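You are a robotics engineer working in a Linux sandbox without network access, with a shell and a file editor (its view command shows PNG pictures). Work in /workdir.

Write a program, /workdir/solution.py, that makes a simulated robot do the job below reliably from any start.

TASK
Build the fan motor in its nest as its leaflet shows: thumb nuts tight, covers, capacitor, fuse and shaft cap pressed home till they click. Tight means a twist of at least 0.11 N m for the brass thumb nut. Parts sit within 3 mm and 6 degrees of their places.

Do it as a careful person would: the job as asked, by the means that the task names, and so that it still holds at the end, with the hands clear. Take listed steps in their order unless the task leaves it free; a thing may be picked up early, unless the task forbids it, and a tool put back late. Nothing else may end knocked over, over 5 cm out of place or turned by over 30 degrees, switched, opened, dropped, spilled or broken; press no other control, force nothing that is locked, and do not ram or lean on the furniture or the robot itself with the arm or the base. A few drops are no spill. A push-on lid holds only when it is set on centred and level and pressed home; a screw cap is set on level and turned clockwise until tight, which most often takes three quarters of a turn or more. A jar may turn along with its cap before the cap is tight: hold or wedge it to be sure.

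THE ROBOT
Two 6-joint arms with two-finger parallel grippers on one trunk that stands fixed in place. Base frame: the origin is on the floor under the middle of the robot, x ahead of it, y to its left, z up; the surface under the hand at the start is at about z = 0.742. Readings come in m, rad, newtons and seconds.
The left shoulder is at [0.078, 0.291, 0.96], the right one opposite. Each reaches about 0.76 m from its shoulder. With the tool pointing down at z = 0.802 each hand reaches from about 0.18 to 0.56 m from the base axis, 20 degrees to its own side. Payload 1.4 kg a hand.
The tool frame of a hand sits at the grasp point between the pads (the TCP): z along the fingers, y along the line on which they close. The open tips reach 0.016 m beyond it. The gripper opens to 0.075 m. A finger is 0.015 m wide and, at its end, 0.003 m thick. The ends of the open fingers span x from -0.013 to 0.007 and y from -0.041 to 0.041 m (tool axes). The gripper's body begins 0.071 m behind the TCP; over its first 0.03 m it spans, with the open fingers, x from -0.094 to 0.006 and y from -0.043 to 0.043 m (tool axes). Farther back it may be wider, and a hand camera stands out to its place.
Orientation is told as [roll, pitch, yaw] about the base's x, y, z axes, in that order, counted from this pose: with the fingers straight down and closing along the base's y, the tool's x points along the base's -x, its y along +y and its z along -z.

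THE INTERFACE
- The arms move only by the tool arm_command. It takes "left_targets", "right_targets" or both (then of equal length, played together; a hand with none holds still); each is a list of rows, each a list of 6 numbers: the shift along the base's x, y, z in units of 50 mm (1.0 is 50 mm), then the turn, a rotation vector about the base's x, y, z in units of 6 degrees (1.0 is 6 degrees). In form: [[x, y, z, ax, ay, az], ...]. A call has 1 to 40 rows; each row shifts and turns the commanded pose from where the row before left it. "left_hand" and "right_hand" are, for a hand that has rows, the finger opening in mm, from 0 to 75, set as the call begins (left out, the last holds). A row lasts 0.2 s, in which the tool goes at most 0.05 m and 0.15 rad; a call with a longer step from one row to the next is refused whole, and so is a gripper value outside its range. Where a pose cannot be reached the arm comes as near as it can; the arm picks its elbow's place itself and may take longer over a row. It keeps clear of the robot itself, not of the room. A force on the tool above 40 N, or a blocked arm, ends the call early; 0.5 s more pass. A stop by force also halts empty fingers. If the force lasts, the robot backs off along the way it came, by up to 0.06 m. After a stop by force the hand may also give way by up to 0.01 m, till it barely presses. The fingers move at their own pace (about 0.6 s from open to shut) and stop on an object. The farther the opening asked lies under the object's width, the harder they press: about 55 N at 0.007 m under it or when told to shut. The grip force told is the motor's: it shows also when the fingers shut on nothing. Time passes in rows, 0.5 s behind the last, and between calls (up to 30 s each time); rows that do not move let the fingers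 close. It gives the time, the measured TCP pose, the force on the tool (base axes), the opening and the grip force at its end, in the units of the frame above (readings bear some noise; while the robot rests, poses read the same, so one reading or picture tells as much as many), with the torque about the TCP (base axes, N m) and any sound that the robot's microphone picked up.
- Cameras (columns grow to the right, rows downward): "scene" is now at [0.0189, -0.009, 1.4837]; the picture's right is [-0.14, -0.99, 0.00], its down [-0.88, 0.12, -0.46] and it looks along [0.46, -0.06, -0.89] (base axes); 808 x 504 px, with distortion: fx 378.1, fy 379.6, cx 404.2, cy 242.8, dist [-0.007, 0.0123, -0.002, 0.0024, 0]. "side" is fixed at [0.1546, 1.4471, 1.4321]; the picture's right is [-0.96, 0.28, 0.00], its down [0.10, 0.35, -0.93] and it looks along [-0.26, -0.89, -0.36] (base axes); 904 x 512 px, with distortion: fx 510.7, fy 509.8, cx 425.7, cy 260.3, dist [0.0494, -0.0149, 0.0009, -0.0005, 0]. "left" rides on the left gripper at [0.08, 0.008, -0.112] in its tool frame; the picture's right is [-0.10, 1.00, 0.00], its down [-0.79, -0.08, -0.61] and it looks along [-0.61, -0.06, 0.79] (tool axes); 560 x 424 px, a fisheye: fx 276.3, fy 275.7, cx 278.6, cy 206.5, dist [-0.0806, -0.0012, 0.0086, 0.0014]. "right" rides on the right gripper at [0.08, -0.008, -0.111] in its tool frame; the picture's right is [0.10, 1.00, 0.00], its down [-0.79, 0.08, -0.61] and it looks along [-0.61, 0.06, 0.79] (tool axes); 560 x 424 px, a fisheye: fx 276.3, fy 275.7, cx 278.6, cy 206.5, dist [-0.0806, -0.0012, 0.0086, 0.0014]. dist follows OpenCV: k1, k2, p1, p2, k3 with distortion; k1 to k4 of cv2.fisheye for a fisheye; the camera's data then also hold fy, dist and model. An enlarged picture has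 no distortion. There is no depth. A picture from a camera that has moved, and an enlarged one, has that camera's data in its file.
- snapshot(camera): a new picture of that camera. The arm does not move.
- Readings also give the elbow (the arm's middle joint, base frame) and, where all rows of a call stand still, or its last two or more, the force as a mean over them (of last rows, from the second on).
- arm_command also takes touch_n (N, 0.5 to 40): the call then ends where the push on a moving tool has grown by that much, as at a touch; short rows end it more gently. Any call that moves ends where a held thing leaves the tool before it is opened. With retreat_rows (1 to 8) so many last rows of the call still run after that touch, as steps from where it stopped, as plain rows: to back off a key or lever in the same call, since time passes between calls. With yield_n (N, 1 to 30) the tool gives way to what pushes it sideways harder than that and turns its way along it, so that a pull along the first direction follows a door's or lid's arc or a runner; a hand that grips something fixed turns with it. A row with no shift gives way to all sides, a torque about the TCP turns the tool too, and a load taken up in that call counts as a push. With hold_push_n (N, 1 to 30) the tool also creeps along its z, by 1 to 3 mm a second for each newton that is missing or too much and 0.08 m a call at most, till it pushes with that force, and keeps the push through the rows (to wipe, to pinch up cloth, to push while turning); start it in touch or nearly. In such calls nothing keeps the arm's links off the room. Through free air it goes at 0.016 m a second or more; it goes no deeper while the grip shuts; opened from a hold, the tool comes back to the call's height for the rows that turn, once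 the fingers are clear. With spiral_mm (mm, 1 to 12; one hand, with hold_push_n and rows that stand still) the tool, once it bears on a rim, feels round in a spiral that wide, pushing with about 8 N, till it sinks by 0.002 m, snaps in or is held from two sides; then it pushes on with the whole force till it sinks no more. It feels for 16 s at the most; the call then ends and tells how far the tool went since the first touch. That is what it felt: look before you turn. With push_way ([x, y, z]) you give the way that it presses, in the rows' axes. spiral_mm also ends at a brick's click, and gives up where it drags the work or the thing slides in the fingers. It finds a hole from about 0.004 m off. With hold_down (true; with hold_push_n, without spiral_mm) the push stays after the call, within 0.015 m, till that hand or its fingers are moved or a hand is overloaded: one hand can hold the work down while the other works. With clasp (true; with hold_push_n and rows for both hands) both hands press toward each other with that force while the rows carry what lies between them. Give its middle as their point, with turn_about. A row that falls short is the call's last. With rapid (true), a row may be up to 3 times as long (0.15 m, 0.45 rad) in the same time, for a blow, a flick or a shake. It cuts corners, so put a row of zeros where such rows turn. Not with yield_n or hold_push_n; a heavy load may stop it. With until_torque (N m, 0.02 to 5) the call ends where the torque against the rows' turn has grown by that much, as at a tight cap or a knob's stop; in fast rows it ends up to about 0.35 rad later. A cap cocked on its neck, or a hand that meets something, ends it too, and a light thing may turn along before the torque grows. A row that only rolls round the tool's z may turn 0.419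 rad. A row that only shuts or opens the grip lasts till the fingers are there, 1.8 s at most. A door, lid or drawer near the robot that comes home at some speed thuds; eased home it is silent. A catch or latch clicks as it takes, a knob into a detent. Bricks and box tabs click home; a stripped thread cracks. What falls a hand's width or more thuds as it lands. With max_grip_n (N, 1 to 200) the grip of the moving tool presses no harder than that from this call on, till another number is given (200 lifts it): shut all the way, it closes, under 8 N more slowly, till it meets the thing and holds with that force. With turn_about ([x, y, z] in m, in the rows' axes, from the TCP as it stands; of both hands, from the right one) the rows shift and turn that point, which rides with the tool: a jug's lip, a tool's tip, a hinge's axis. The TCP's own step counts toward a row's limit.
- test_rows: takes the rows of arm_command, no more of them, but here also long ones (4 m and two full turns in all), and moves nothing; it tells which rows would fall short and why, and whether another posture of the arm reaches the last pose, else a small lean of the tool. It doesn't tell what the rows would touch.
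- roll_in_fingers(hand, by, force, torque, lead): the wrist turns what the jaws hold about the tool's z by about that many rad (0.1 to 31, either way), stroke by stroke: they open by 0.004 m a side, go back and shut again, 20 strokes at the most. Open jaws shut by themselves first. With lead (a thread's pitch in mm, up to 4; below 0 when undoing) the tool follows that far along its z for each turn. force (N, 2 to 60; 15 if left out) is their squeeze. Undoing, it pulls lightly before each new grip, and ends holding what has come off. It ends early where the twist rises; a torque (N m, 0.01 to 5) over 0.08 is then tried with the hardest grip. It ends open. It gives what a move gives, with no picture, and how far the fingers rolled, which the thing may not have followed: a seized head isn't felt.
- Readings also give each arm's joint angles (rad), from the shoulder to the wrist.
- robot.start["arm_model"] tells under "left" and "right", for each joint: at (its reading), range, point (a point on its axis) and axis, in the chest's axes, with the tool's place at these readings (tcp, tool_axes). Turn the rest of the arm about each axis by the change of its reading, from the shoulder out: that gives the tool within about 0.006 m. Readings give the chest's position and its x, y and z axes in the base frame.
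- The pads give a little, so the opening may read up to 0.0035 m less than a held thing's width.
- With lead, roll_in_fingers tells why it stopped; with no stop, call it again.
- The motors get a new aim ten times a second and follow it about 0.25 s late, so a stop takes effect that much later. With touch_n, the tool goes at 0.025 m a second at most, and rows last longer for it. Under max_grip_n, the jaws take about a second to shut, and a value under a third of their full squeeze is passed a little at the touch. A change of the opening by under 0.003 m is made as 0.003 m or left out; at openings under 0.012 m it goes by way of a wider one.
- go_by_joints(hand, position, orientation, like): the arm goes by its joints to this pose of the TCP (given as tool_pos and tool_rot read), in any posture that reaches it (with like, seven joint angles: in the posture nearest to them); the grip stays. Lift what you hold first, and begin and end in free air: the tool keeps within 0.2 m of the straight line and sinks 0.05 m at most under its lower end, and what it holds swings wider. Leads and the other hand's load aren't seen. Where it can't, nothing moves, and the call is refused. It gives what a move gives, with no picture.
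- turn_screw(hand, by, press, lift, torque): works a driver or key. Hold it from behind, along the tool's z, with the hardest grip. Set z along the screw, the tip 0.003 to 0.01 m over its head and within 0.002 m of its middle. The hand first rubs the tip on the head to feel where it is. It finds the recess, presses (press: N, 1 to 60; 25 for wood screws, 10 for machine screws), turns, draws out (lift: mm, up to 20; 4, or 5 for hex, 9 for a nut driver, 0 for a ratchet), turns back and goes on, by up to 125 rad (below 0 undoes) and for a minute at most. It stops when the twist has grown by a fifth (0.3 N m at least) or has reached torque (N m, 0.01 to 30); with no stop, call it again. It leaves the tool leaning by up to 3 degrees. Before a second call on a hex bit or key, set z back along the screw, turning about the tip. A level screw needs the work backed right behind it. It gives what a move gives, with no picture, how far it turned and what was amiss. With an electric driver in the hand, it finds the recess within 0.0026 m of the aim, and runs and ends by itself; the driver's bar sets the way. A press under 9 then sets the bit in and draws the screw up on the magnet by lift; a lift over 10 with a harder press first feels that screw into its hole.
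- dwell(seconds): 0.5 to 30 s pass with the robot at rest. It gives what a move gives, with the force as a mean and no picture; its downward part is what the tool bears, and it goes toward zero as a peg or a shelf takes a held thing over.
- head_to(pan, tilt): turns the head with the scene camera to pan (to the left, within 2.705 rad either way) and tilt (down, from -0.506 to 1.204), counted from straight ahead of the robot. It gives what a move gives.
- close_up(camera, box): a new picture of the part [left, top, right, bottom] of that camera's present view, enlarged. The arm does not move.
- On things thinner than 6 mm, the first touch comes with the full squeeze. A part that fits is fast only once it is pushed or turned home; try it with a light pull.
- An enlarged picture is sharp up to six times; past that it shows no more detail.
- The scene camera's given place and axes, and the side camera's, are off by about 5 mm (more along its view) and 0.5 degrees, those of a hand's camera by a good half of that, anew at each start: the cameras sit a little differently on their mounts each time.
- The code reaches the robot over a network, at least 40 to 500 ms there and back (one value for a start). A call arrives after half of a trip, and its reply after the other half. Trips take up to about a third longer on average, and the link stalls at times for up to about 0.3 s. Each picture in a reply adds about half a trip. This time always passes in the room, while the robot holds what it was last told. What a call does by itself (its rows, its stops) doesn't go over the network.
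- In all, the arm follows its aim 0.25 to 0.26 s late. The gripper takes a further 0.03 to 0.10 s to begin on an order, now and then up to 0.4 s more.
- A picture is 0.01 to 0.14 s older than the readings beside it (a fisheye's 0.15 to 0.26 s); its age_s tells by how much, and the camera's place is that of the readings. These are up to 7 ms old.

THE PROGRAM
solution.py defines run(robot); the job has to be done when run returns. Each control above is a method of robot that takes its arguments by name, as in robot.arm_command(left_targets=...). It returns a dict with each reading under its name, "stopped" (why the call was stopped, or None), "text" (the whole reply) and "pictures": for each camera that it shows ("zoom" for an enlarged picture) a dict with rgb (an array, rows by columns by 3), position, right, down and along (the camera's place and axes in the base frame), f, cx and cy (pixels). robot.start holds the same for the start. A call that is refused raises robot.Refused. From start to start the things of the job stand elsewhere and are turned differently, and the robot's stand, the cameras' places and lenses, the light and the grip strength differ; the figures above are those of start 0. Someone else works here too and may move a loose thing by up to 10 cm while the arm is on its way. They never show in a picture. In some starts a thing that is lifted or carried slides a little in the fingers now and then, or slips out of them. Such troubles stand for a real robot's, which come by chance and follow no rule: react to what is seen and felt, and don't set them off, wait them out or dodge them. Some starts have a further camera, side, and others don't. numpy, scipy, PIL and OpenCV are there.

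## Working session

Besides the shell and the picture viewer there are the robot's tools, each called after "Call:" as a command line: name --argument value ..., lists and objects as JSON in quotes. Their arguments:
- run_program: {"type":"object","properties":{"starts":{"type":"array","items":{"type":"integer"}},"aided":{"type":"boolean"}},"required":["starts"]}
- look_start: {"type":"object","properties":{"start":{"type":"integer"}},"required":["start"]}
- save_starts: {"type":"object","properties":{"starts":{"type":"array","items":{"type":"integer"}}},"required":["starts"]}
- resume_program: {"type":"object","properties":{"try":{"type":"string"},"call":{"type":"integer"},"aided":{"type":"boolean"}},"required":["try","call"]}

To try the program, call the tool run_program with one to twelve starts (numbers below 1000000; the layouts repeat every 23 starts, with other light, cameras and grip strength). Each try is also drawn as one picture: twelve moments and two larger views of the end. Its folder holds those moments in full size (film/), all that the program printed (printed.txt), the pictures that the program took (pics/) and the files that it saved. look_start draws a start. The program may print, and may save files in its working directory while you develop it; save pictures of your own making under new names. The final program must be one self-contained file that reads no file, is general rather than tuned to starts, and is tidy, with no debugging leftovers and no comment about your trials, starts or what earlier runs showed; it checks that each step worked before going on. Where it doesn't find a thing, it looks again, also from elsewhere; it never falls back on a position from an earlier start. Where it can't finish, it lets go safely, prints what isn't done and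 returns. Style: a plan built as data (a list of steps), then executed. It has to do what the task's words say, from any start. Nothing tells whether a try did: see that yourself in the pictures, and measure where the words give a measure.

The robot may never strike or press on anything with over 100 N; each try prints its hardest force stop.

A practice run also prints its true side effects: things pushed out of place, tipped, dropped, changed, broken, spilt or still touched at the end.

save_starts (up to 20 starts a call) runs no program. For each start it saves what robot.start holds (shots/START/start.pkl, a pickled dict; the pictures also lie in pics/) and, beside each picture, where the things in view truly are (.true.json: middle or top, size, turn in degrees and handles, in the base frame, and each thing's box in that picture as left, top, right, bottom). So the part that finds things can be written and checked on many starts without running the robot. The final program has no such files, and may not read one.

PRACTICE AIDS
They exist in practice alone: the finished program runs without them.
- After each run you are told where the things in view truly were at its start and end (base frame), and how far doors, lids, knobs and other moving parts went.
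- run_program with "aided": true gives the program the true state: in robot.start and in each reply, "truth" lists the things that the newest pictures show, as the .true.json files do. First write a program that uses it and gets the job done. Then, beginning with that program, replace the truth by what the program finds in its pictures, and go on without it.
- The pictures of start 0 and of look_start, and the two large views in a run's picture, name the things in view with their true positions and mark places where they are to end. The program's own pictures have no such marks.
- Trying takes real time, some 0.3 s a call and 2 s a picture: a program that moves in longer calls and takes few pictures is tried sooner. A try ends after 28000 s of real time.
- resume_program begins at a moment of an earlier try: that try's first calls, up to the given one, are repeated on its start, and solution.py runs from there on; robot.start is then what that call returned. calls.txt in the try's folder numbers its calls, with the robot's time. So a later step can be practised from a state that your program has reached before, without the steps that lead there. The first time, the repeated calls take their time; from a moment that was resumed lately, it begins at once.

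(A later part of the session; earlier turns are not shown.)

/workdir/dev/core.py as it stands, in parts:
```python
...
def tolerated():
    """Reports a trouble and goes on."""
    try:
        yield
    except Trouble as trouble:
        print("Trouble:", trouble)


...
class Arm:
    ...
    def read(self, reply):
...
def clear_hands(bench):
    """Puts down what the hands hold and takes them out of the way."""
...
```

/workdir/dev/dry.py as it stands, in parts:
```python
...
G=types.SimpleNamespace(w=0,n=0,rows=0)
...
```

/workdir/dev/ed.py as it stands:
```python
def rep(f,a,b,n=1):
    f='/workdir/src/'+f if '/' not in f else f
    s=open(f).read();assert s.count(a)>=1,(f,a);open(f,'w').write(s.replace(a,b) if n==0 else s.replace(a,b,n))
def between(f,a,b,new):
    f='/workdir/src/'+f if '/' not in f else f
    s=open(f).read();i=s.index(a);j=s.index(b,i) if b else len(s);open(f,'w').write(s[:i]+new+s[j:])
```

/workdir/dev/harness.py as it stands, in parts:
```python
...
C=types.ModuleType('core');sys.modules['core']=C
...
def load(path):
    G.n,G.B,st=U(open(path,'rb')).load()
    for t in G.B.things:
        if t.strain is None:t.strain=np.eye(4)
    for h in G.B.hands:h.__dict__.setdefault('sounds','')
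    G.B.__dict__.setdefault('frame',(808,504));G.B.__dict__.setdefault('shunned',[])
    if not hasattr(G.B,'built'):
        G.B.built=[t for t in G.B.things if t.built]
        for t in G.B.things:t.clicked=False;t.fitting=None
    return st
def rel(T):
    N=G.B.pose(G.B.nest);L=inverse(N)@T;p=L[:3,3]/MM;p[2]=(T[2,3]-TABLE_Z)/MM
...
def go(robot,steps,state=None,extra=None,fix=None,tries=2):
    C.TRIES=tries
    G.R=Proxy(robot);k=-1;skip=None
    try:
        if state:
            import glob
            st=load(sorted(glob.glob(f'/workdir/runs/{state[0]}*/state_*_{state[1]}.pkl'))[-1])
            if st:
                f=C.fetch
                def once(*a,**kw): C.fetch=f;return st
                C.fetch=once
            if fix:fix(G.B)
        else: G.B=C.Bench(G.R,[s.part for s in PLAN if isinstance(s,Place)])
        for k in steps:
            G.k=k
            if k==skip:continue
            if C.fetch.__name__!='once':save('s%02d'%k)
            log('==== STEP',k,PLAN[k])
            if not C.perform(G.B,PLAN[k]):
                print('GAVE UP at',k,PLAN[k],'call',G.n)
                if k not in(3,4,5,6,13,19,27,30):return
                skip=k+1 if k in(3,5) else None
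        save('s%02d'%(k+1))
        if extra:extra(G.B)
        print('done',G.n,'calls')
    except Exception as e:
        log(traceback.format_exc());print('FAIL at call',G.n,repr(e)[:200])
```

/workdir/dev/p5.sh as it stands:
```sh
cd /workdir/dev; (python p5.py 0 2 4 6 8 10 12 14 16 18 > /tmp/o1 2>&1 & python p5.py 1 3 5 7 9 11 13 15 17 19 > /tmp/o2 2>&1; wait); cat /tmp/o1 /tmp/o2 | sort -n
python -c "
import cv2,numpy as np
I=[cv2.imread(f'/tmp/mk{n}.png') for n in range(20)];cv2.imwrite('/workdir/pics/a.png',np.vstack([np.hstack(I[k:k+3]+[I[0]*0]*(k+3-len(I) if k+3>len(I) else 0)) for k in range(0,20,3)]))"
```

```bash
cd /workdir && cat src/60_planner.py
```

```text
# ---------------------------------------------------------------- choosing grasps

SNUG = 0.7 * MM
AMPLE = np.array([0, 0, 0, 8 * MM])
ROOMS = (8, AMPLE), (24, AMPLE), (24, AMPLE / 3)


@dataclass
class Grasps:
    """Tool poses in a thing's frame. Those of one family hold it alike, by its symmetry."""
    tools: np.ndarray
    family: np.ndarray
    width: np.ndarray
    cost: np.ndarray
    rough: bool = False     # whether the hand may be rolled, and come nearer to its limits


@functools.lru_cache(None)
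def grasps_of(kind):
    rows = []
    for step, lean, (rank, hold) in itertools.product(range(24), range(-33, 34), enumerate(kind.holds)):
        if kind.jaws[0] != kind.jaws[1] and step % 6:
            continue
        turn = spin(1, -lean * 4 * DEG) @ DOWN
        tips = (FINGERTIPS - PAD) @ turn.T
        beyond = max(0, (tips[:, 0] * np.sign(lean)).max() - kind.bulk.half[step // 6 % 2] + 2.5 * MM)
        place = np.array([-np.sign(lean) * beyond, 0, hold * MM - tips[:, 2].min()]) - turn @ PAD
        family = (step % (24 // kind.turns if kind.turns else 1) * 67 + lean + 33) * len(kind.holds) + rank
        rows.append((pose(turn=spin(2, step * 15 * DEG)) @ pose(place, turn), family,
                     kind.jaws[1 - step // 6 % 2] * MM, 0.4 * rank))
    if kind.lies:
        lying = kind.resting(np.zeros(3), 0, LYING)
        for k, (yaw, lean) in enumerate(itertools.product((90, 270), range(-42, 55, 8))):
            tool, width = reaching_down(kind, lying, yaw, lean, 0)
            rows.append((tool, family + 1 + k, width, 0.5))
    return Grasps(*(np.array(column) for column in zip(*rows)))


def reaching_down(kind, T, yaw, lean, roll):
    """A tool pose in a resting thing's frame that has its bulk between the fingertips, and the width there."""
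    turn = spin(2, yaw * DEG) @ spin(1, -lean * DEG) @ DOWN @ spin(2, roll * DEG)
    width = np.ptp(carry(T, kind.bulk.corners) @ turn[:, 1])
    middle = carry(T, kind.bulk.middle)
    floor = middle[2] + 7 * MM if kind is KINDS["rotor"] else TABLE_Z + 2.5 * MM
    rise = floor - ((FINGERTIPS - PAD) @ turn[2]).min() + abs(turn[2, 1]) * (width / 2 + 5 * MM) - middle[2]
    slope = unit(UP - turn[:, 1] * turn[2, 1])
    return inverse(T) @ pose(middle + slope * rise / slope[2] - turn @ PAD, turn), width


@functools.lru_cache(None)
def rough_grasps(kind, attitude):
    """Grasps from any side, also askew, that are good enough to shift a small thing."""
    T, rows = kind.resting(np.zeros(3), 0, attitude), []
    rolls = (0, 8, -8, 16, -16, 25, -25, 35, -35)
    for yaw, lean, roll, short in (*itertools.product(range(0, 360, 15), range(-42, 63, 4), rolls, [0]),
                                   *itertools.product(range(0, 360, 6), range(46, 67, 2), rolls, [4])):
        tool, width = reaching_down(kind, T, yaw, lean, roll)
        askew = abs(np.sin(2 * yaw * DEG)) * (attitude == LYING)
        rows.append((tool @ pose(-UP * short * MM), len(rows), width, 12 * abs((T @ tool)[2, 1]) + 2 * askew + 0.6 * short))
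    return Grasps(*(np.array(column) for column in zip(*rows)), rough=True)


class Station:
    """A resting pose of a thing, and for one hand the cost of each grasp there.

    The costs are first those of reach and posture; room for the hand is checked only when asked.
    """

    def __init__(self, hand, kind, T, grasps, rise, spare, obstacles, cost=0.0):
        self.hand, self.kind, self.pose, self.grasps = hand, kind, T, grasps
        self.rise, self.spare, self.obstacles = rise, spare, obstacles
        tools = T @ grasps.tools
        rolls = grasps.rough or kind is KINDS["rotor"] and abs(T[2, 2]) < 0.7
        flattest = 0.05 if grasps.rough or kind is KINDS["rotor"] else -0.15
        self.index = np.nonzero((tools[:, 2, 2] < flattest) & (tools[:, 2, 0] < 0.72 + 0.1 * grasps.rough)
                                & (np.abs(tools[:, 2, 1]) < 0.2 + rolls))[0]
        self.tools = tools[self.index]
        lean = np.arccos(np.clip(-self.tools[:, 2, :3] @ spin(1, 12 * DEG)[:, 2], -1, 1))
        lowest = (self.tools[:, 2, :3] @ np.vstack([s.corners for s in gripper(0.02)]).T).min(1) + self.tools[:, 2, 3]
        ends = np.array([self.tools, pose(UP * rise) @ self.tools])
        joints = hand.joints(ends)
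        self.cost = ((cost + grasps.cost)[self.index] + (lean / (35 * DEG)) ** 2 + 0.1 * (joints[0, :, 4:] ** 2).sum(1)
                     + 2 * np.clip(1 - hand.slack(joints).min(0) / 0.35, 0, 1) ** 2)
        self.cost[~hand.reaches(ends, 0.03 if grasps.rough else 0.06).all(0) | (lowest < TABLE_Z)] = np.inf
        self.checked = np.zeros(len(self.index), bool)
        self.tally()

    def tally(self):
        self.best = np.full(self.grasps.family.max() + 1, np.inf)
        np.minimum.at(self.best, self.grasps.family[self.index], self.cost)

    def choice(self, family):
        return np.argmin(np.where(self.grasps.family[self.index] == family, self.cost, np.inf))

    def opening(self, k):
        return min(0.075, self.grasps.width[self.index[k]] + self.spare)

    def check(self, k, least=SNUG):
        """Adds the cost of a tight spot to a grasp; tells whether that had been done before."""
        if self.checked[k]:
            return True
        own = carry(self.pose, self.kind.skin)
        obstacles = np.r_[self.obstacles, np.c_[own, np.zeros(len(own))]]
        gap = 0.01
        for rise in (0, self.rise):
            if gap > least:
                gap = min(gap, clearance(gripper(self.opening(k)), moved(self.tools[k], UP * rise), obstacles, 0.006))
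        self.cost[k] += np.inf if gap <= least else (3 * max(0, 1 - gap / 0.004) ** 2
                                                     + 3 * (1 - clearance(HAND_BODY, self.tools[k], obstacles, 0.015) / 0.015) ** 2)
        self.checked[k] = True
        self.tally()
        return False


@dataclass
class Carry:
    """One hand takes a thing by a grasp and sets it down, in the end with the tool at `tool`."""
    hand: Hand
    grasp: np.ndarray
    width: float
    opening: float
    goal: np.ndarray
    tool: np.ndarray
    final: bool
    cost: float
    rough: bool = False


def cheapest_carry(starts, goals, stops=(), most=1):
    """The first carry of the cheapest way from a start to a goal, in up to `most` carries by way of stops.

    Starts, goals and stops are lists of places, each a list of one Station for each hand.
    """
    places = [*starts, *stops, *goals]
    is_stop = np.array([0] * len(starts) + [1] * len(stops) + [0] * len(goals), bool)
    table = np.array([np.concatenate([station.best for station in place]) for place in places])
    families = len(places[0][0].best)
    while True:
        reached = np.r_[np.zeros(len(starts)), np.full(len(places) - len(starts), np.inf)]
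        trail, ends = [], []
        for _ in range(most):
            taken = reached[:, None] + table
            source = taken.argmin(0)
            set_down = taken.min(0) + table + 2.5
            trail.append((source, set_down.argmin(1)))
            ends.append(set_down.min(1)[-len(goals):])
            reached = np.where(is_stop, set_down.min(1), np.inf)
        count, goal = np.unravel_index(np.argmin(ends), np.shape(ends))
        cost = ends[count][goal]
        if not np.isfinite(cost):
            return None
        place, settled = len(places) - len(goals) + goal, True
        for source, column in trail[count::-1]:
            hand, family = divmod(column[place], families)
            pair = []
            for index in (place, source[column[place]]):
                station = places[index][hand]
                pair.append((station, station.choice(family)))
                settled &= station.check(pair[-1][1])
                table[index, hand * families:(hand + 1) * families] = station.best
            place = index
        if settled:
            (to, j), (start, i) = pair
            return Carry(start.hand, start.grasps.tools[start.index[i]], start.grasps.width[start.index[i]],
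                         start.opening(i), to.pose, to.tools[j], count == 0, cost)


def easiest(stations, least=SNUG):
    """The station and the number of the cheapest grasp for which there is room, or None."""
    while stations:
        best = min(stations, key=lambda station: station.best.min())
        if not np.isfinite(best.best.min()):
            break
        k = best.cost.argmin()
        if best.check(k, least):
            return best, k
    return None


def stations_at(bench, thing, obstacles, T, rise, spare, cost=0.0, rough=False):
    grasps = rough_grasps(thing.kind, thing.kind.attitude(T)) if rough else grasps_of(thing.kind)
    return [Station(hand, thing.kind, T, grasps, rise, spare, obstacles, cost) for hand in bench.hands]


def starts_of(bench, thing, obstacles, rough=False):
    """The places for taking a thing from where it is, with the fingers wide open or less so."""
    kind, T = thing.kind, bench.pose(thing)
    if kind.reversible and T[2, 2] < 0:
        T = bench.belief.values[thing] = T @ pose(UP * kind.height, spin(0, np.pi))
    if abs(T[2, 2]) < 0.7:
        roll = np.arctan2(-T[2, 1], -T[2, 0])
        period = 2 * np.pi / (kind.turns or 360)
        T = bench.belief.values[thing] = T @ pose(turn=spin(2, roll - wrap(roll, period)))
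    return [stations_at(bench, thing, obstacles, T, 0.035, spare, cost, rough) for spare, cost in ((14 * MM, 0), (8 * MM, 1))]


def ends_of(bench, thing, obstacles, goals):
    """The places for letting a thing go at its goals. Of one that was lying, the camera should see more than an end."""
    blind = 5 * thing.kind.lies * (np.abs(grasps_of(thing.kind).tools[:, 2, :3] @ SIGHT) > np.cos(20 * DEG))
    return [stations_at(bench, thing, obstacles, goal, rise, 7 * MM, cost + blind) for goal, rise, cost in goals]


def stops_of(bench, thing, obstacles, avoid=()):
    """Yields sets of places for setting a thing down on the mat: a few with ample room first, then more and tighter ones."""
    for count, keep in ROOMS:
        if rests := resting_places(bench, thing, bench.pose(thing)[2, 2] < 0.7, avoid, count):
            yield [stations_at(bench, thing, obstacles + keep, T, 0.035, 14 * MM) for T in rests]


def first(plans):
    return next(filter(None, plans), None)


def free_spots(bench, thing, count, avoid):
    """Roomy places on the mat, well apart and off some points, to set a thing down."""
    others = np.r_[bench.obstacles([thing])[::3, :3], np.reshape(avoid, (-1, 3)), np.reshape(bench.shunned, (-1, 3))]
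    spots, room = bench.free[:, :3], bench.free[:, 3]
    room = np.minimum(room, cKDTree(others[:, :2]).query(spots[:, :2])[0])
    merit = np.minimum(room, 0.07) - 0.15 * np.abs(bench.reach(spots) - 0.38)
    away = np.linalg.norm(spots - bench.pose(bench.nest)[:3, 3], axis=1)
    merit[(room < thing.kind.radius * 0.8 + 0.015) | (away > 0.36)] = -np.inf
    chosen = []
    while len(chosen) < count and np.isfinite(merit.max()):
        chosen.append(spots[merit.argmax()])
        merit[np.linalg.norm(spots - chosen[-1], axis=1) < (0.07 if count <= 8 else 0.04)] = -np.inf
    return chosen


def resting_places(bench, thing, lying, avoid=(), count=8):
    """Poses on the mat in which a thing can be set down; lying ones too if asked."""
    kind, places = thing.kind, []
    for spot in free_spots(bench, thing, count, avoid):
        if kind is not KINDS["rotor"]:
            yaws = np.arange(0, 2 * np.pi / kind.turns, 15 * DEG) if kind.turns > 1 else [heading(bench.pose(thing)[:3, 0])]
            places += [kind.resting(spot, yaw, STANDING) for yaw in yaws]
        if lying:
            places += [kind.resting(spot, yaw, LYING) for yaw in np.arange(0, 2 * np.pi, 20 * DEG)]
    return places


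def plan_carry(bench, thing, goals):
    """How to begin bringing a thing to one of its goals: poses, each with the way down to it and a cost."""
    obstacles = bench.obstacles([thing])
    starts = starts_of(bench, thing, obstacles)
    ends = ends_of(bench, thing, obstacles, goals)
    if not (easiest(sum(starts, [])) and easiest(sum(ends, []))):
        return None
    direct = cheapest_carry(starts, ends)
    if direct and direct.cost < 6:
        return direct
    return first(cheapest_carry(starts, ends, stops, 4) for stops in stops_of(bench, thing, obstacles)) or direct


def plan_aside(bench, thing, avoid=()):
    """How to bring a thing to a roomy place on the mat."""
    obstacles = bench.obstacles([thing])
    starts = starts_of(bench, thing, obstacles)
    return easiest(sum(starts, [])) and first(cheapest_carry(starts, stops) for stops in stops_of(bench, thing, obstacles, avoid))


def plan_rough(bench, thing, avoid, most):
    """How to bring a small thing to a roomy place on the mat by a grasp from any side."""
    obstacles, T = bench.obstacles([thing]), bench.pose(thing)
    found = thing.kind.radius < 0.03 and easiest(sum(starts_of(bench, thing, obstacles, True), []))
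    if found and found[0].cost[found[1]] < most:
        start, i = found
        grasp, width = start.grasps.tools[start.index[i]], start.grasps.width[start.index[i]]
        middle, only = carry(T, thing.kind.middle), Grasps(grasp[None], np.zeros(1, int), np.full(1, width), np.zeros(1), True)
        for count, keep in ROOMS:
            rests = [motion(np.r_[(spot - middle)[:2], 0, UP * yaw], middle) @ start.pose
                     for spot in free_spots(bench, thing, 2 * count, avoid) for yaw in np.radians(np.arange(-120, 121, 10))]
            if found := easiest([Station(start.hand, thing.kind, rest, only, 0.035, 8 * MM, obstacles + keep, 30 * bench.reach(rest[:3, 3]))
                                 for rest in rests]):
                return Carry(start.hand, grasp, width, start.opening(i), found[0].pose, found[0].tools[0], True, start.cost[i], True)
    return None


def hindrances(bench, thing, places, movable):
    """Those of some things that keep the hand from a thing's places, and points where the hand wants to be."""
    hemmed, alone = (easiest(sum(places(bench.obstacles(but)), [])) for but in ([thing], [thing, *movable]))
    if not alone or hemmed and hemmed[0].cost[hemmed[1]] < alone[0].cost[alone[1]] + 3:
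        return [], ()
    station, k = alone
    solids, tool = gripper(station.opening(k)), station.tools[k]
    return ([one for one in movable if any(clearance(solids, moved(tool, UP * rise), bench.cloud(one), 0.01) <= SNUG for rise in (0, station.rise))],
            np.vstack([carry(tool, solid.corners) for solid in solids]))


def grounded(thing, tool, held):
    """A tool pose, raised or lowered till the thing that it holds is on the table, or else the hand nearly."""
    hand = np.vstack([solid.corners for solid in gripper(thing.holder.width)])
    return moved(tool, UP * (TABLE_Z - min(carry(tool @ held, thing.kind.corners)[:, 2].min(), carry(tool, hand)[:, 2].min() - MM / 2)))


def plan_held(bench, thing, goals=()):
    """Where a thing can go as it now sits in the fingers: to one of its goals, or else onto the mat."""
    hand, kind, obstacles = thing.holder, thing.kind, bench.obstacles()
    count = kind.turns or 24
    tools = np.array([pose(turn=spin(2, 2 * np.pi * k / count)) for k in range(count)]) @ inverse(bench.belief[thing])
    grasps = Grasps(tools, np.zeros(count, int), np.full(count, hand.width + MM), np.zeros(count), True)
    mat = ((rest, 0.035, 3.0 * (rest[2, 2] < 0.7)) for rest in resting_places(bench, thing, True))
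    anyhow = ((grounded(thing, pose(spot, spin(2, heading(spot - hand.base)) @ spin(1, -pitch) @ DOWN), bench.belief[thing])
               @ bench.belief[thing], 0.035, 0) for spot in free_spots(bench, thing, 12, ()) for pitch in (0, 0.35, 0.7))
    for places, final in ((goals, True), (mat, False), (anyhow, False)):
        if found := easiest([Station(hand, kind, T, grasps, rise, 6 * MM, obstacles + AMPLE * (not final), cost) for T, rise, cost in places], -1.5 * MM):
            station, k = found
            return Carry(hand, tools[0], grasps.width[0], station.opening(k), station.tools[k] @ bench.belief[thing],
                         station.tools[k], final, station.cost[k])
    raise Trouble(f"there is no place to put the {thing.name}")
```

```bash
cd /workdir && cat src/20_models.py; cat dev/dry.py | head -70; cat dev/p3.py; cat dev/p3.sh
```

```text
# ---------------------------------------------------------------- the things of the job

STANDING, LYING, UPSIDE_DOWN, ON_EDGE = range(4)
ATTITUDES = np.eye(3), spin(1, np.pi / 2), spin(0, np.pi), spin(0, np.pi / 2)


@dataclass
class Mark:
    """Pairs of close places on a face (mm), some of which differ in brightness by over `level` if its sign is 1, and none if it is -1."""
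    pairs: np.ndarray
    normal: np.ndarray
    sign: int
    level: float


@dataclass(eq=False)
class Kind:
    """A sort of thing. Its z is up when it is built in, from its foot; sizes are in mm."""
    solids: list
    colours: tuple          # dark and bright end of each of its colours, in balanced light
    holds: tuple = ()       # how far down, as heights over its foot, the fingertips may reach; the best first
    jaws: tuple = (0, 0)    # its width there along x and y
    turns: int = 0          # how many turns about z leave it the same; 0 if it is round
    reversible: bool = False
    stands: bool = True     # whether it is likely to be found standing
    lies: bool = False
    marks: tuple = ()       # what tells its ends apart
    squash: float = 99.0    # how far under its width the fingers are sent
    thumb: tuple = ()       # the opening with which the fingertips press on it, and at what height
    weight: float = 0.0     # N

    def __post_init__(self):
        self.corners = np.vstack([solid.corners for solid in self.solids])
        self.height = self.corners[:, 2].max()
        self.middle = UP * self.height / 2
        self.radius = np.linalg.norm(self.corners - self.middle, axis=1).max()
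        self.skin = np.vstack([solid.skin() for solid in self.solids if np.ptp(solid.z) > MM])
        self.bulk = max(self.solids, key=lambda solid: solid.half.prod())
        self.square = abs(self.height / 2 - self.bulk.half[1]) < 2 * MM
        self.attitudes = [STANDING, LYING] + [UPSIDE_DOWN] * (not self.reversible and not self.marks) + [ON_EDGE] * (self.turns == 2 and not self.square)

    def attitude(self, T):
        """How it rests at a pose, as far as its outline shows."""
        if abs(T[2, 2]) > 0.7 or abs(T[2, 1]) > 0.7 and self.turns == 2 and self.square:
            return UPSIDE_DOWN if T[2, 2] < 0 and UPSIDE_DOWN in self.attitudes else STANDING
        return ON_EDGE if abs(T[2, 1]) > 0.7 and ON_EDGE in self.attitudes else LYING

    def turned_over(self, T, angle=np.pi):
        return T @ motion(np.r_[0, 0, 0, angle, 0, 0], self.middle)

    def resting(self, place, yaw, attitude):
        """Its pose on the table with its bulk over a place; if it lies, with its top toward `yaw`."""
        turn = spin(2, yaw) @ ATTITUDES[attitude]
        height = -((self.corners - self.bulk.middle) @ turn[2]).min()
        return pose(np.r_[place[:2], TABLE_Z + height] - turn @ self.bulk.middle, turn)


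def four(x, y):
    return [(x, y), (-x, y), (-x, -y), (x, -y)]


def label(x, y, z, *bands):
    """Marks for a box: large print on its top, bands with and without print on its broad faces, and none elsewhere."""
    def patch(normal, sign, xs, ys, zs, lag=(0, 0.6, 0)):
        grid = np.array(list(itertools.product(xs, ys, zs)))
        return Mark(np.array([grid - lag, grid + lag]), np.array(normal), sign, 0.08)

    across, deep = np.linspace(-0.65 * y, 0.65 * y, 21), np.linspace(-0.3 * x, 0.3 * x, 6)
    return (patch(UP, 1, deep, across, [z]), patch(-UP, -1, deep, across, [0]),
            *(patch((0, side, 0), -1, deep, [side * y], np.linspace(0.2 * z, 0.8 * z, 21), (0, 0, 0.6)) for side in (1, -1)),
            *(patch((side, 0, 0), sign, [side * x], across, np.linspace(low, high, 6)) for side in (1, -1) for sign, low, high in bands))


def mouth(radius, step, height):
    """Marks for a cap: the edge of a hole in its foot and a step round its top, and neither at the other end."""
    ring = spin(2, np.arange(48) * np.pi / 24)[:, :, 0]
    ends = [Mark(np.array([ring * 3, ring * 5.3]) + UP * z, -sign * UP, sign, 0.3) for z, sign in ((0, 1), (height, -1))]
    return (*ends, *(Mark(np.array([[radius * way + UP * (z + up + lag) for way in arc for up in np.linspace(-0.7, 0.7, 8)] for lag in (-0.3, 0.3)]),
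                          arc[3], sign, 0.025) for arc in np.split(ring, 8) for z, sign in ((step, 1), (height - step, -1))))


def cover(colour):
    return Kind([Prism(21.2, (0, 20.5), bore=19, bevel=0.4, shows="tbs"),
                 Prism(21.2, (20.5, 22.5), bore=5.1, bevel=0.4, mouth=0.8, shows="tT"),
                 Prism(11.5, (22, 25), bore=8.8, bevel=0.4, mouth=0.8, shows="tT")],
                (colour,), holds=(10, 14, 17), jaws=(42.4, 42.4), thumb=(31, 22.5))


POSTS = four(31.5, 31.5)
MAT = (77, 94, 76)
GREEN = ((48, 59, 47), (92, 112, 91))
BROWN = ((66, 48, 40), (128, 94, 78))
WOOD = ((105, 70, 38), (200, 146, 92))
STEEL = ((115, 110, 102), (215, 210, 204))
PAPER = ((160, 152, 132), (240, 232, 210))
BLACK = ((20, 21, 19), (82, 78, 75))

NEST = Kind([Prism((92.5, 52.4), (0, 9.6), 0.3), Prism((79.9, 39.8), (9.6, 13), 8, shows="t"),
             Prism(10.6, (12.6, 23.1), bore=8.55, bevel=0.4, mouth=0.8, shows="tsT"),
             Prism((12.4, 22.5), (13, 17), 0.3, bore=(9.5, 19.6), at=(66, 0), shows="tbTBo"),
             Prism((10.45, 14.5), (13, 17), 0.3, bore=(7.55, 11.6), at=(-66, 0), shows="tbTBo"),
             *(Prism(6, (13, 49.85), at=at) for at in POSTS),
             *(Prism(2.32, (49.8, 88), at=at, shows="s") for at in POSTS),
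             *(Prism(2.5, (88, 100), at=at, bevel=0.8, shows="tso") for at in POSTS),
             *(Prism(2.8, (12.4, 15.1), at=at, shows="t") for at in four(86.2, 46.2)),
             *(Prism((16.8, 6.4), (9.6, 12.4), 0.3, at=at, shows="") for at in four(75.7, 46.2)),
             *(Prism((6.2, 10.7), (9.6, 12.4), 0.3, at=at, shows="") for at in four(86.3, 29.1))],
            (WOOD, STEEL), turns=1)

KINDS = {
    "stator": Kind([Prism(40, (12, 30), 8.2, bore=23.5), Prism(34.8, (0, 12), bore=26, shows=""),
                    Prism(34.8, (30, 41.5), bore=26, bevel=3, shows="to"),
                    *(Prism(3, (29.9, 30), at=at, shows="t") for at in POSTS)],
                   (((100, 50, 20), (215, 125, 62)), BLACK), holds=(32,), jaws=(69.6, 69.6), turns=4, weight=5.6),
    "shield": Kind([Prism(40, (15.8, 18.8), 8.2, bore=4.8, shows="tb"),
                    Prism(10.55, (18.4, 28.7), bore=8.55, bevel=0.4, mouth=0.8, shows="tsT"),
                    *(Prism(6, (0, 15.8), at=at, bore=2.9, shows="bs") for at in POSTS),
                    *(Prism(2.85, (18.7, 18.8), at=at, shows="t") for at in POSTS),
                    *(Prism(5.2, (18.7, 18.8), at=at, shows="t") for at in ((29, 0), (0, 29), (-29, 0), (0, -29)))],
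                   (STEEL,), holds=(20.3,), jaws=(21.1, 21.1), turns=4, weight=0.7),
    "rotor": Kind([Prism(4, (0, 33.3), bevel=1.2, shows="bs"), Prism(22.5, (33.3, 55.6), bevel=1.55),
                   Prism(4, (54.4, 135), bevel=1.2, shows="ts")],
                  (STEEL,), holds=(68, 90, 112, 14), jaws=(8, 8), lies=True, weight=2.6),
    "blue cover": cover(((25, 42, 62), (88, 118, 168))),
    "black cover": cover(BLACK),
    "felt ring": Kind([Prism(18, (0, 16), bore=11.2, bevel=0.3)], (((115, 106, 82), (228, 210, 168)),),
                      holds=(8, 11), jaws=(36, 36), reversible=True, squash=3.5, thumb=(27, 16)),
    "capacitor": Kind([Prism((9, 19), (0, 30), 0.9, bevel=0.9)], (BLACK, ((70, 66, 62), (118, 110, 102))), holds=(12,), jaws=(18, 38), turns=2, thumb=(0, 30),
                      stands=False, lies=True, marks=label(9, 19, 30, (1, 19, 25), (-1, 2.5, 6))),
    "fuse": Kind([Prism((7, 11), (0, 24), 0.6, bevel=0.6)], (((125, 120, 108), (240, 232, 218)),),
                 holds=(9,), jaws=(14, 22), turns=2, thumb=(0, 24), stands=False, lies=True, marks=label(7, 11, 24, (1, 15.5, 19.5), (-1, 13.1, 13.9), (-1, 2.5, 5.5))),
    "shaft cap": Kind([Prism(7.5, (0, 20.1), bevel=0.4, shows="tbso"), Prism(7.2, (20.1, 21.7), shows="to"),
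                       Prism(4.8, (21.7, 23.3), shows="")], (((112, 88, 14), (232, 190, 54)),),
                      holds=(6,), jaws=(15, 15), thumb=(0, 23.3), stands=False, lies=True, marks=mouth(7.4, 20, 23.3)),
    "spacer": Kind([Prism(8, (0, 12), bore=4.5, bevel=0.4, mouth=0.8, shows="tbsT")], (((55, 16, 12), (175, 76, 65)),),
                   holds=(3.5, 5.5), jaws=(16, 16), reversible=True),
    "nut": Kind([Prism(8.7, (3.7, 14), bore=2.9, mouth=0.8, shows="tbT"), Prism(8.97, (4.5, 13.2), bore=8, shows="s"),
                 Prism(6.4, (0, 3.7), bore=2.9, shows="bs")],
                (((52, 43, 12), (235, 200, 95)),), holds=(4,), jaws=(18, 18)),
    "bush": Kind([Prism(8, (0, 20), bore=4.5, bevel=0.4, mouth=0.8, shows="tbsT")], (((42, 27, 8), (215, 158, 90)),),
                 holds=(12,), jaws=(16, 16), thumb=(10, 20), reversible=True),
    "stand": Kind([Prism(33.4, (0, 7.8), bevel=0.5), Prism(26.1, (7.8, 44.8), bore=4.8, bevel=0.5, shows="tsT")],
                  (WOOD,), holds=(28, 35), jaws=(52.2, 52.2), turns=1, weight=0.7),
}

LEAFLET = Hull([(x, y, z) for x in (-215, 215) for y, z in ((0, 0), (160, 260), (165, 0))])
LEAFLET_FACE = np.array([(x, 0.615 * z, z) for x in np.arange(-0.215, 0.22, 0.012) for z in np.arange(0, 0.265, 0.012)])
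SHELF = Hull(list(itertools.product((-110, 168), (-435, 435), (800, 863))))
SHELF_EDGE = np.array([(x, y, z) for y in np.arange(-0.435, 0.44, 0.015) for x, z in (
    *((0.168, z) for z in np.linspace(0.8, 0.863, 5)), *((x, 0.863) for x in np.arange(0.033, 0.16, 0.015)))])

FINGER = [(6.5, 0, 16), (-5.5, 0, 16), (6.5, 3, 16), (-5.5, 3, 16), (-19, 0, 0), (-19, 7, 0), (7, 7, 0), (7, 0, -70),
          (7, 29, -70), (7, 27, -48), (-64, 0, -42), (-64, 26, -42), (-90, 0, -65), (-90, 29, -65)]
FINGERTIPS = np.array([(6.5, 0, 16), (-5.5, 0, 16)]) * MM
PAD = np.array([-1, 0, 10]) * MM
SIGHT = np.array([-0.55, 0, 0.83])
OPEN_FINGERS = [Wire([(x, side * (37.5 + y), z) for x, y, z in line]) for side in (1, -1) for line in (
    [(6.3, 0, 15.6), (-4.5, 0, 15.5), (-12.2, 0, 7.5), (-18.9, 0, -0.6), (-31.8, 0, -20.7), (-45, 0, -40.8)],
    [(7.8, 1.8, 13.6), (7.8, 3, 7.6), (7.9, 4.2, -0.4)])]
HAND_BODY = [Hull(list(itertools.product(*box))) for box in (
    ((-95, 8), (-46, 46), (-64, -102)), ((-80, -8), (-36, 36), (-100, -270)),
    ((0, 80), (-14, 14), (-117, -131)))]
HAND_BODY.append(Hull(np.array(list(itertools.product((-12, 12), (-20, 20), (-12, 12)))) @ spin(1, 38 * DEG) + (87, 0, -121.5)))


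@functools.lru_cache(None)
def fingers(opening_mm):
    return [Hull([(x, side * (y + opening_mm / 2), z) for x, y, z in FINGER]) for side in (1, -1)]


def gripper(opening):
    return fingers(round(opening / MM)) + HAND_BODY
# kinematic dry run of the whole plan, to catch Python errors:  python dry.py LAYOUT
import sys,types,traceback
from p1 import *
import p3,core
from core import *
G=types.SimpleNamespace(w=0,n=0,rows=0)
class Mock:
    class Refused(Exception):pass
    def __init__(s,B): s.start=B.robot.start;s.cmd={h.side:h.reading for h in B.hands};s.open={'left':.075,'right':.075};s.t=0
    def rep(s):
        r=dict(s.start,stopped=None,text='',time_s=s.t);G.n+=1
        for h,T in s.cmd.items():
            r[h+'_tool_pos']=list(T[:3,3]);r[h+'_tool_rot']=list(Rotation.from_matrix(T[:3,:3]@DOWN).as_euler('xyz'));r[h+'_gripper_width']=max(s.open[h],G.w)
        return r
    def arm_command(s,**k):
        for h in s.cmd:
            if h+'_hand' in k:s.open[h]=k[h+'_hand']*MM
            for row in k.get(h+'_targets',[]):
                row=np.array(row);G.rows+=1;s.t+=.2
                assert np.linalg.norm(row[:3])<=1 and np.linalg.norm(row[3:])*np.radians(6)<=.15,('long',row)
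                T=s.cmd[h];s.cmd[h]=pose(T[:3,3]+row[:3]*.05,turn_of(row[3:]*np.radians(6))@T[:3,:3])
        s.t+=.7;return s.rep()
Hand.DRAG=Hand.DRAG*1e-3;Hand.drag=lambda s,q:np.full(6,1e-4);Hand.carrying=lambda s,q:0
_f=Arm.forcing;Arm.forcing=lambda s,q,f,p,t=(0,0,0):_f(s,q,f,p,t)*1e-3
Hand.picture=lambda s,*a:types.SimpleNamespace(eye=s.camera()[:3,3],right_way_round=lambda k,T,o,sure:(T,sure+2))
Bench.study=lambda *a,**k:.8;Bench.survey=lambda s:[setattr(t,"lost",False) for t in s.things];Bench.aim_camera=lambda s,h:True
_t=core.take
def take(B,t,p):G.w=p.width-MM;return _t(B,t,p)
core.take=take
_l=core.let_go
def let_go(*a,**k):G.w=0;return _l(*a,**k)
core.let_go=let_go
_n=core.turn_nut
def turn_nut(h,st,se,sw,an):
    G.w=.017;_n(h,st,se,sw,sw);G.w=0;t=B.last_built('nut');B.belief.values[t]=pose(se,B.pose(t)[:3,:3]);return .2
core.turn_nut=turn_nut
core.put_aside=p3.put_aside;_i=Fitting.inside;Fitting.inside=lambda *a:_i(*a) or True
for n in map(int,sys.argv[1:]):
    B=p3.cached(n);M=B.robot=Mock(B)
    for h in B.hands:h.robot=M
    out=[]
    for k,st in enumerate(PLAN):
        t0=M.t;c0=time.process_time()
        try:st.do(B)
        except Trouble as e:print(k,st,'TROUBLE',e);break
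        out.append('%d:%.0f/%.0f'%(k,M.t-t0,time.process_time()-c0))
    clear_hands(B);print(n,' '.join(out),'total %.0f'%M.t,G.n)
# offline planner test: ideal placement of each step; prints only what is notable
from p1 import *
import core
from core import *
def cached(n,fix=True):
    f=f'/tmp/sv{n}.pkl';B=Bench(Fake(n),NAMES)
    if not os.path.exists(f):
        B.survey();pickle.dump(([None if t.lost else B.pose(t) for t in B.things],B.leaflet,B.clutter,B.free,B.unseen),open(f,'wb'))
    P,B.leaflet,B.clutter,B.free,B.unseen=pickle.load(open(f,'rb'))
    if fix:
        pr=[(carry(T,t.kind.middle)[:2],min((np.array(x['centre'][:2]) for x in truth(n) if NM.get(x['name'],x['name'])==t.name),key=lambda c:np.linalg.norm(c-T[:2,3]),default=None)) for t,T in zip(B.things,P) if T is not None and t.name not in('rotor','capacitor')]
        pr=np.array([np.r_[a,b] for a,b in pr if b is not None]);A=np.linalg.lstsq(np.c_[pr[:,:2],np.ones(len(pr))],pr[:,2:],rcond=None)[0];f=lambda X:np.c_[X[...,:2].reshape(-1,2),np.ones(X[...,0].size)]@A
        for T in [*P,B.leaflet]:
            if T is not None:T[:2,3]=f(T[:3,3])[0]
        for X in(B.clutter,B.free,B.unseen):X[:,:2]=f(X)
    for t,T in zip(B.things,P):
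        if T is not None:B.put(t,T,B.ON_TABLE)
    for t in B.things:
        if t.lost:
            for x in truth(n):
                if NM.get(x['name'],x['name'])==t.name and all(np.linalg.norm(B.pose(o)[:2,3]-x['centre'][:2])>.018 for o in B.present() if o.name==t.name):
                    B.put(t,t.kind.resting(np.array(x['centre']),0,False),B.ON_TABLE);break
    return B
pit=lambda T:np.arctan2(-T[2,0],-T[2,2])/DEG
put_aside=core.put_aside
def aside(B,t,avoid=(),roughest=np.inf):
    p=plan_aside(B,t,avoid) or plan_rough(B,t,avoid,roughest)
    if p is None:return False
    T=B.pose(t)@p.grasp
    OUT.append('[%s %s%.0f%s c%.1f >%.2f]'%(t.name,p.hand.side[0],pit(T),'~%.0f'%(np.arcsin(T[2,1])/DEG)*p.rough,p.cost,B.reach(p.tool[:3,3])));t.home=B.pose(t)[:3,3] if t.home is None else t.home;B.put(t,p.tool@inverse(p.grasp),B.ON_TABLE);return True
core.put_aside=aside
OUT=[]
if __name__=='__main__':
  for n in map(int,sys.argv[1:]):
    B=cached(n);out=OUT;out.clear();T0=time.time()
    for st in PLAN:
        if isinstance(st,Gather):
            st.do(B);out+=['STUCK:'+t.name for t in B.loose() if st.shut_off(B,t)]
        if isinstance(st,PutBack) and B.stand.home is not None:
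            p=plan_carry(B,B.stand,[(pose(B.stand.home,B.pose(B.stand)[:3,:3]),.035,0)]);out.append('back:%s'%(p and (p.final,round(p.cost,1)),))
        if isinstance(st,Screw):
            try:
                h,s,sw=widest_stroke(B,t,carry(B.pose(B.nest),np.array(st.seat)*MM))
                if sw<50*DEG:out.append('%s%.0f/%.0f'%(h.side[0],sw/DEG,pit(s)))
            except Trouble:out.append('NOSTROKE')
            B.put(t,B.pose(B.nest)@pose(np.array(st.seat)*MM),spread(1,1))
        if not isinstance(st,Place):continue
        seat=B.pose(B.nest)@pose(np.array(st.seat)*MM);t=B.nearest_loose(st.part);s=st.part[:5]+':';note=False
        for k in range(6):
            p=plan_carry(B,t,st.goals(B))
            if p is None:
                if make_room(B,t,st.goals(B)):continue
                s+='NONE@%s'%np.round(B.pose(t)[:2,3],2);note=True;break
            s+='%s%.0f>%.0f'%(p.hand.side[0],pit(B.pose(t)@p.grasp),pit(p.tool))+'!'*int(abs(p.grasp[2,1])>.1 and abs(p.grasp[2,1])<.99)+'R'*int(abs((B.pose(t)@p.grasp)[2,1])>.2)
            if p.final:
                d=(p.goal-seat)[2,3]/MM;s+=' d%.0f'%d*int(d>.1);note|=k>2*t.kind.lies or '!' in s or 'R' in s or (st.part=='rotor' and k>0);t.fitting=p;break
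            B.put(t,p.tool@inverse(p.grasp),B.ON_TABLE);s+=','
        else:note=True;s+='LOOP'
        if note:out.append(s)
        B.put(t,seat,spread(1,1));t.built=True
        if t.fitting is None:t.fitting=B.hands[0];t.fitting.hand=t.fitting
    print(n,' '.join(out),'%.0fs'%(time.time()-T0),flush=True)
cd /workdir/dev; (python p3.py 0 2 4 6 8 10 12 14 16 18 > /tmp/o1 2>&1 & python p3.py 1 3 5 7 9 11 13 15 17 19 > /tmp/o2 2>&1; wait); cat /tmp/o1 /tmp/o2 | sort -n
```

```bash
cd /workdir && python - <<'E'
import sys;sys.path.insert(0,'dev')
from ed import *
s=open('dev/harness.py').read()
a=s.index("    if not hasattr(G.B,'built'):");b=s.index("    return st\n")
s=s[:a]+s[b:]
s=s.replace("""                if k not in(3,4,5,6,13,19,27,30):return
                skip=k+1 if k in(3,5) else None
""","""                if k not in(3,4,5,6,14,20,22,24,26,32,33):break
                skip=k+1 if k in(3,5,32) else None
""").replace("""        if extra:extra(G.B)
""","""        if extra:extra(G.B)
        else:
            with tolerated():C.clear_hands(G.B)
""")
open('dev/harness.py','w').write(s)
E
cd dev && (python dry.py 0 > /tmp/d0 2>&1 & python dry.py 7 > /tmp/d7 2>&1; wait); tail -3 /tmp/d0 /tmp/d7; bash p5.sh 2>&1 | tail -30
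```

```text
0 ['capac 0.42(0.29,0.00) 0.06(0.42,0.18) 0.04(0.54,-0.32)']
1 ['shaft 0.39(0.63,-0.59) 0.10(0.40,-0.33) 0.07(0.63,-0.49)']
2 ['shaft 0.68(0.78,-0.17) 0.19(0.90,-0.22) 0.11(0.54,-0.17)']
3 ['shaft 0.40(0.36,-0.31) 0.09(0.57,-0.15) 0.09(0.63,-0.16)']
4 ['shaft 0.31(0.63,-0.37) 0.14(0.64,-0.68) 0.11(0.36,-0.37)']
5 ['bush LOST']
6 []
7 ['capac 0.37(0.63,-0.17) 0.06(0.85,-0.10) 0.05(0.38,0.02)']
8 ['capac 0.43(0.65,-0.17) 0.07(0.41,-0.04) 0.05(0.63,-0.42)']
9 ['shaft 0.76(0.39,0.14) 0.16(0.85,-0.11) 0.13(0.46,-0.21)', 'fuse 0.42(0.57,-0.20) 0.03(0.51,-0.15) 0.03(0.74,-0.02)']
10 []
11 ['shaft 0.71(0.40,-0.01) 0.21(0.70,-0.30) 0.17(0.63,-0.33)']
12 ['nut LOST', 'shaft 0.73(0.47,-0.25) 0.16(0.55,0.08) 0.14(0.64,-0.00)']
13 []
14 ['shaft 0.75(0.70,0.02) 0.21(0.79,-0.29) 0.12(0.36,0.11)', 'fuse 0.37(0.54,-0.20) 0.10(0.74,-0.03) 0.03(0.53,-0.07)']
15 ['shaft 0.64(0.30,-0.03) 0.17(0.57,-0.31) 0.11(0.39,0.02)', 'capac 0.40(0.59,-0.16) 0.05(0.59,-0.39) 0.04(0.32,0.05)']
16 ['shaft 0.22(0.76,-0.15) 0.14(0.59,-0.17) 0.11(0.56,0.04)']
17 ['shaft 0.58(0.66,-0.04) 0.20(0.61,-0.33) 0.18(0.58,-0.21)', 'fuse 0.43(0.51,-0.13) 0.12(0.77,-0.30) 0.07(0.72,-0.40)']
18 ['shaft 0.88(0.52,-0.20) 0.16(0.63,-0.34) 0.10(0.33,0.19)', 'capac 0.33(0.28,-0.06) 0.09(0.41,0.10) 0.06(0.59,-0.27)']
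19 ['shaft 0.89(0.51,0.03) 0.18(0.93,-0.05) 0.12(0.43,-0.03)']tail: option used in invalid context -- 3
```

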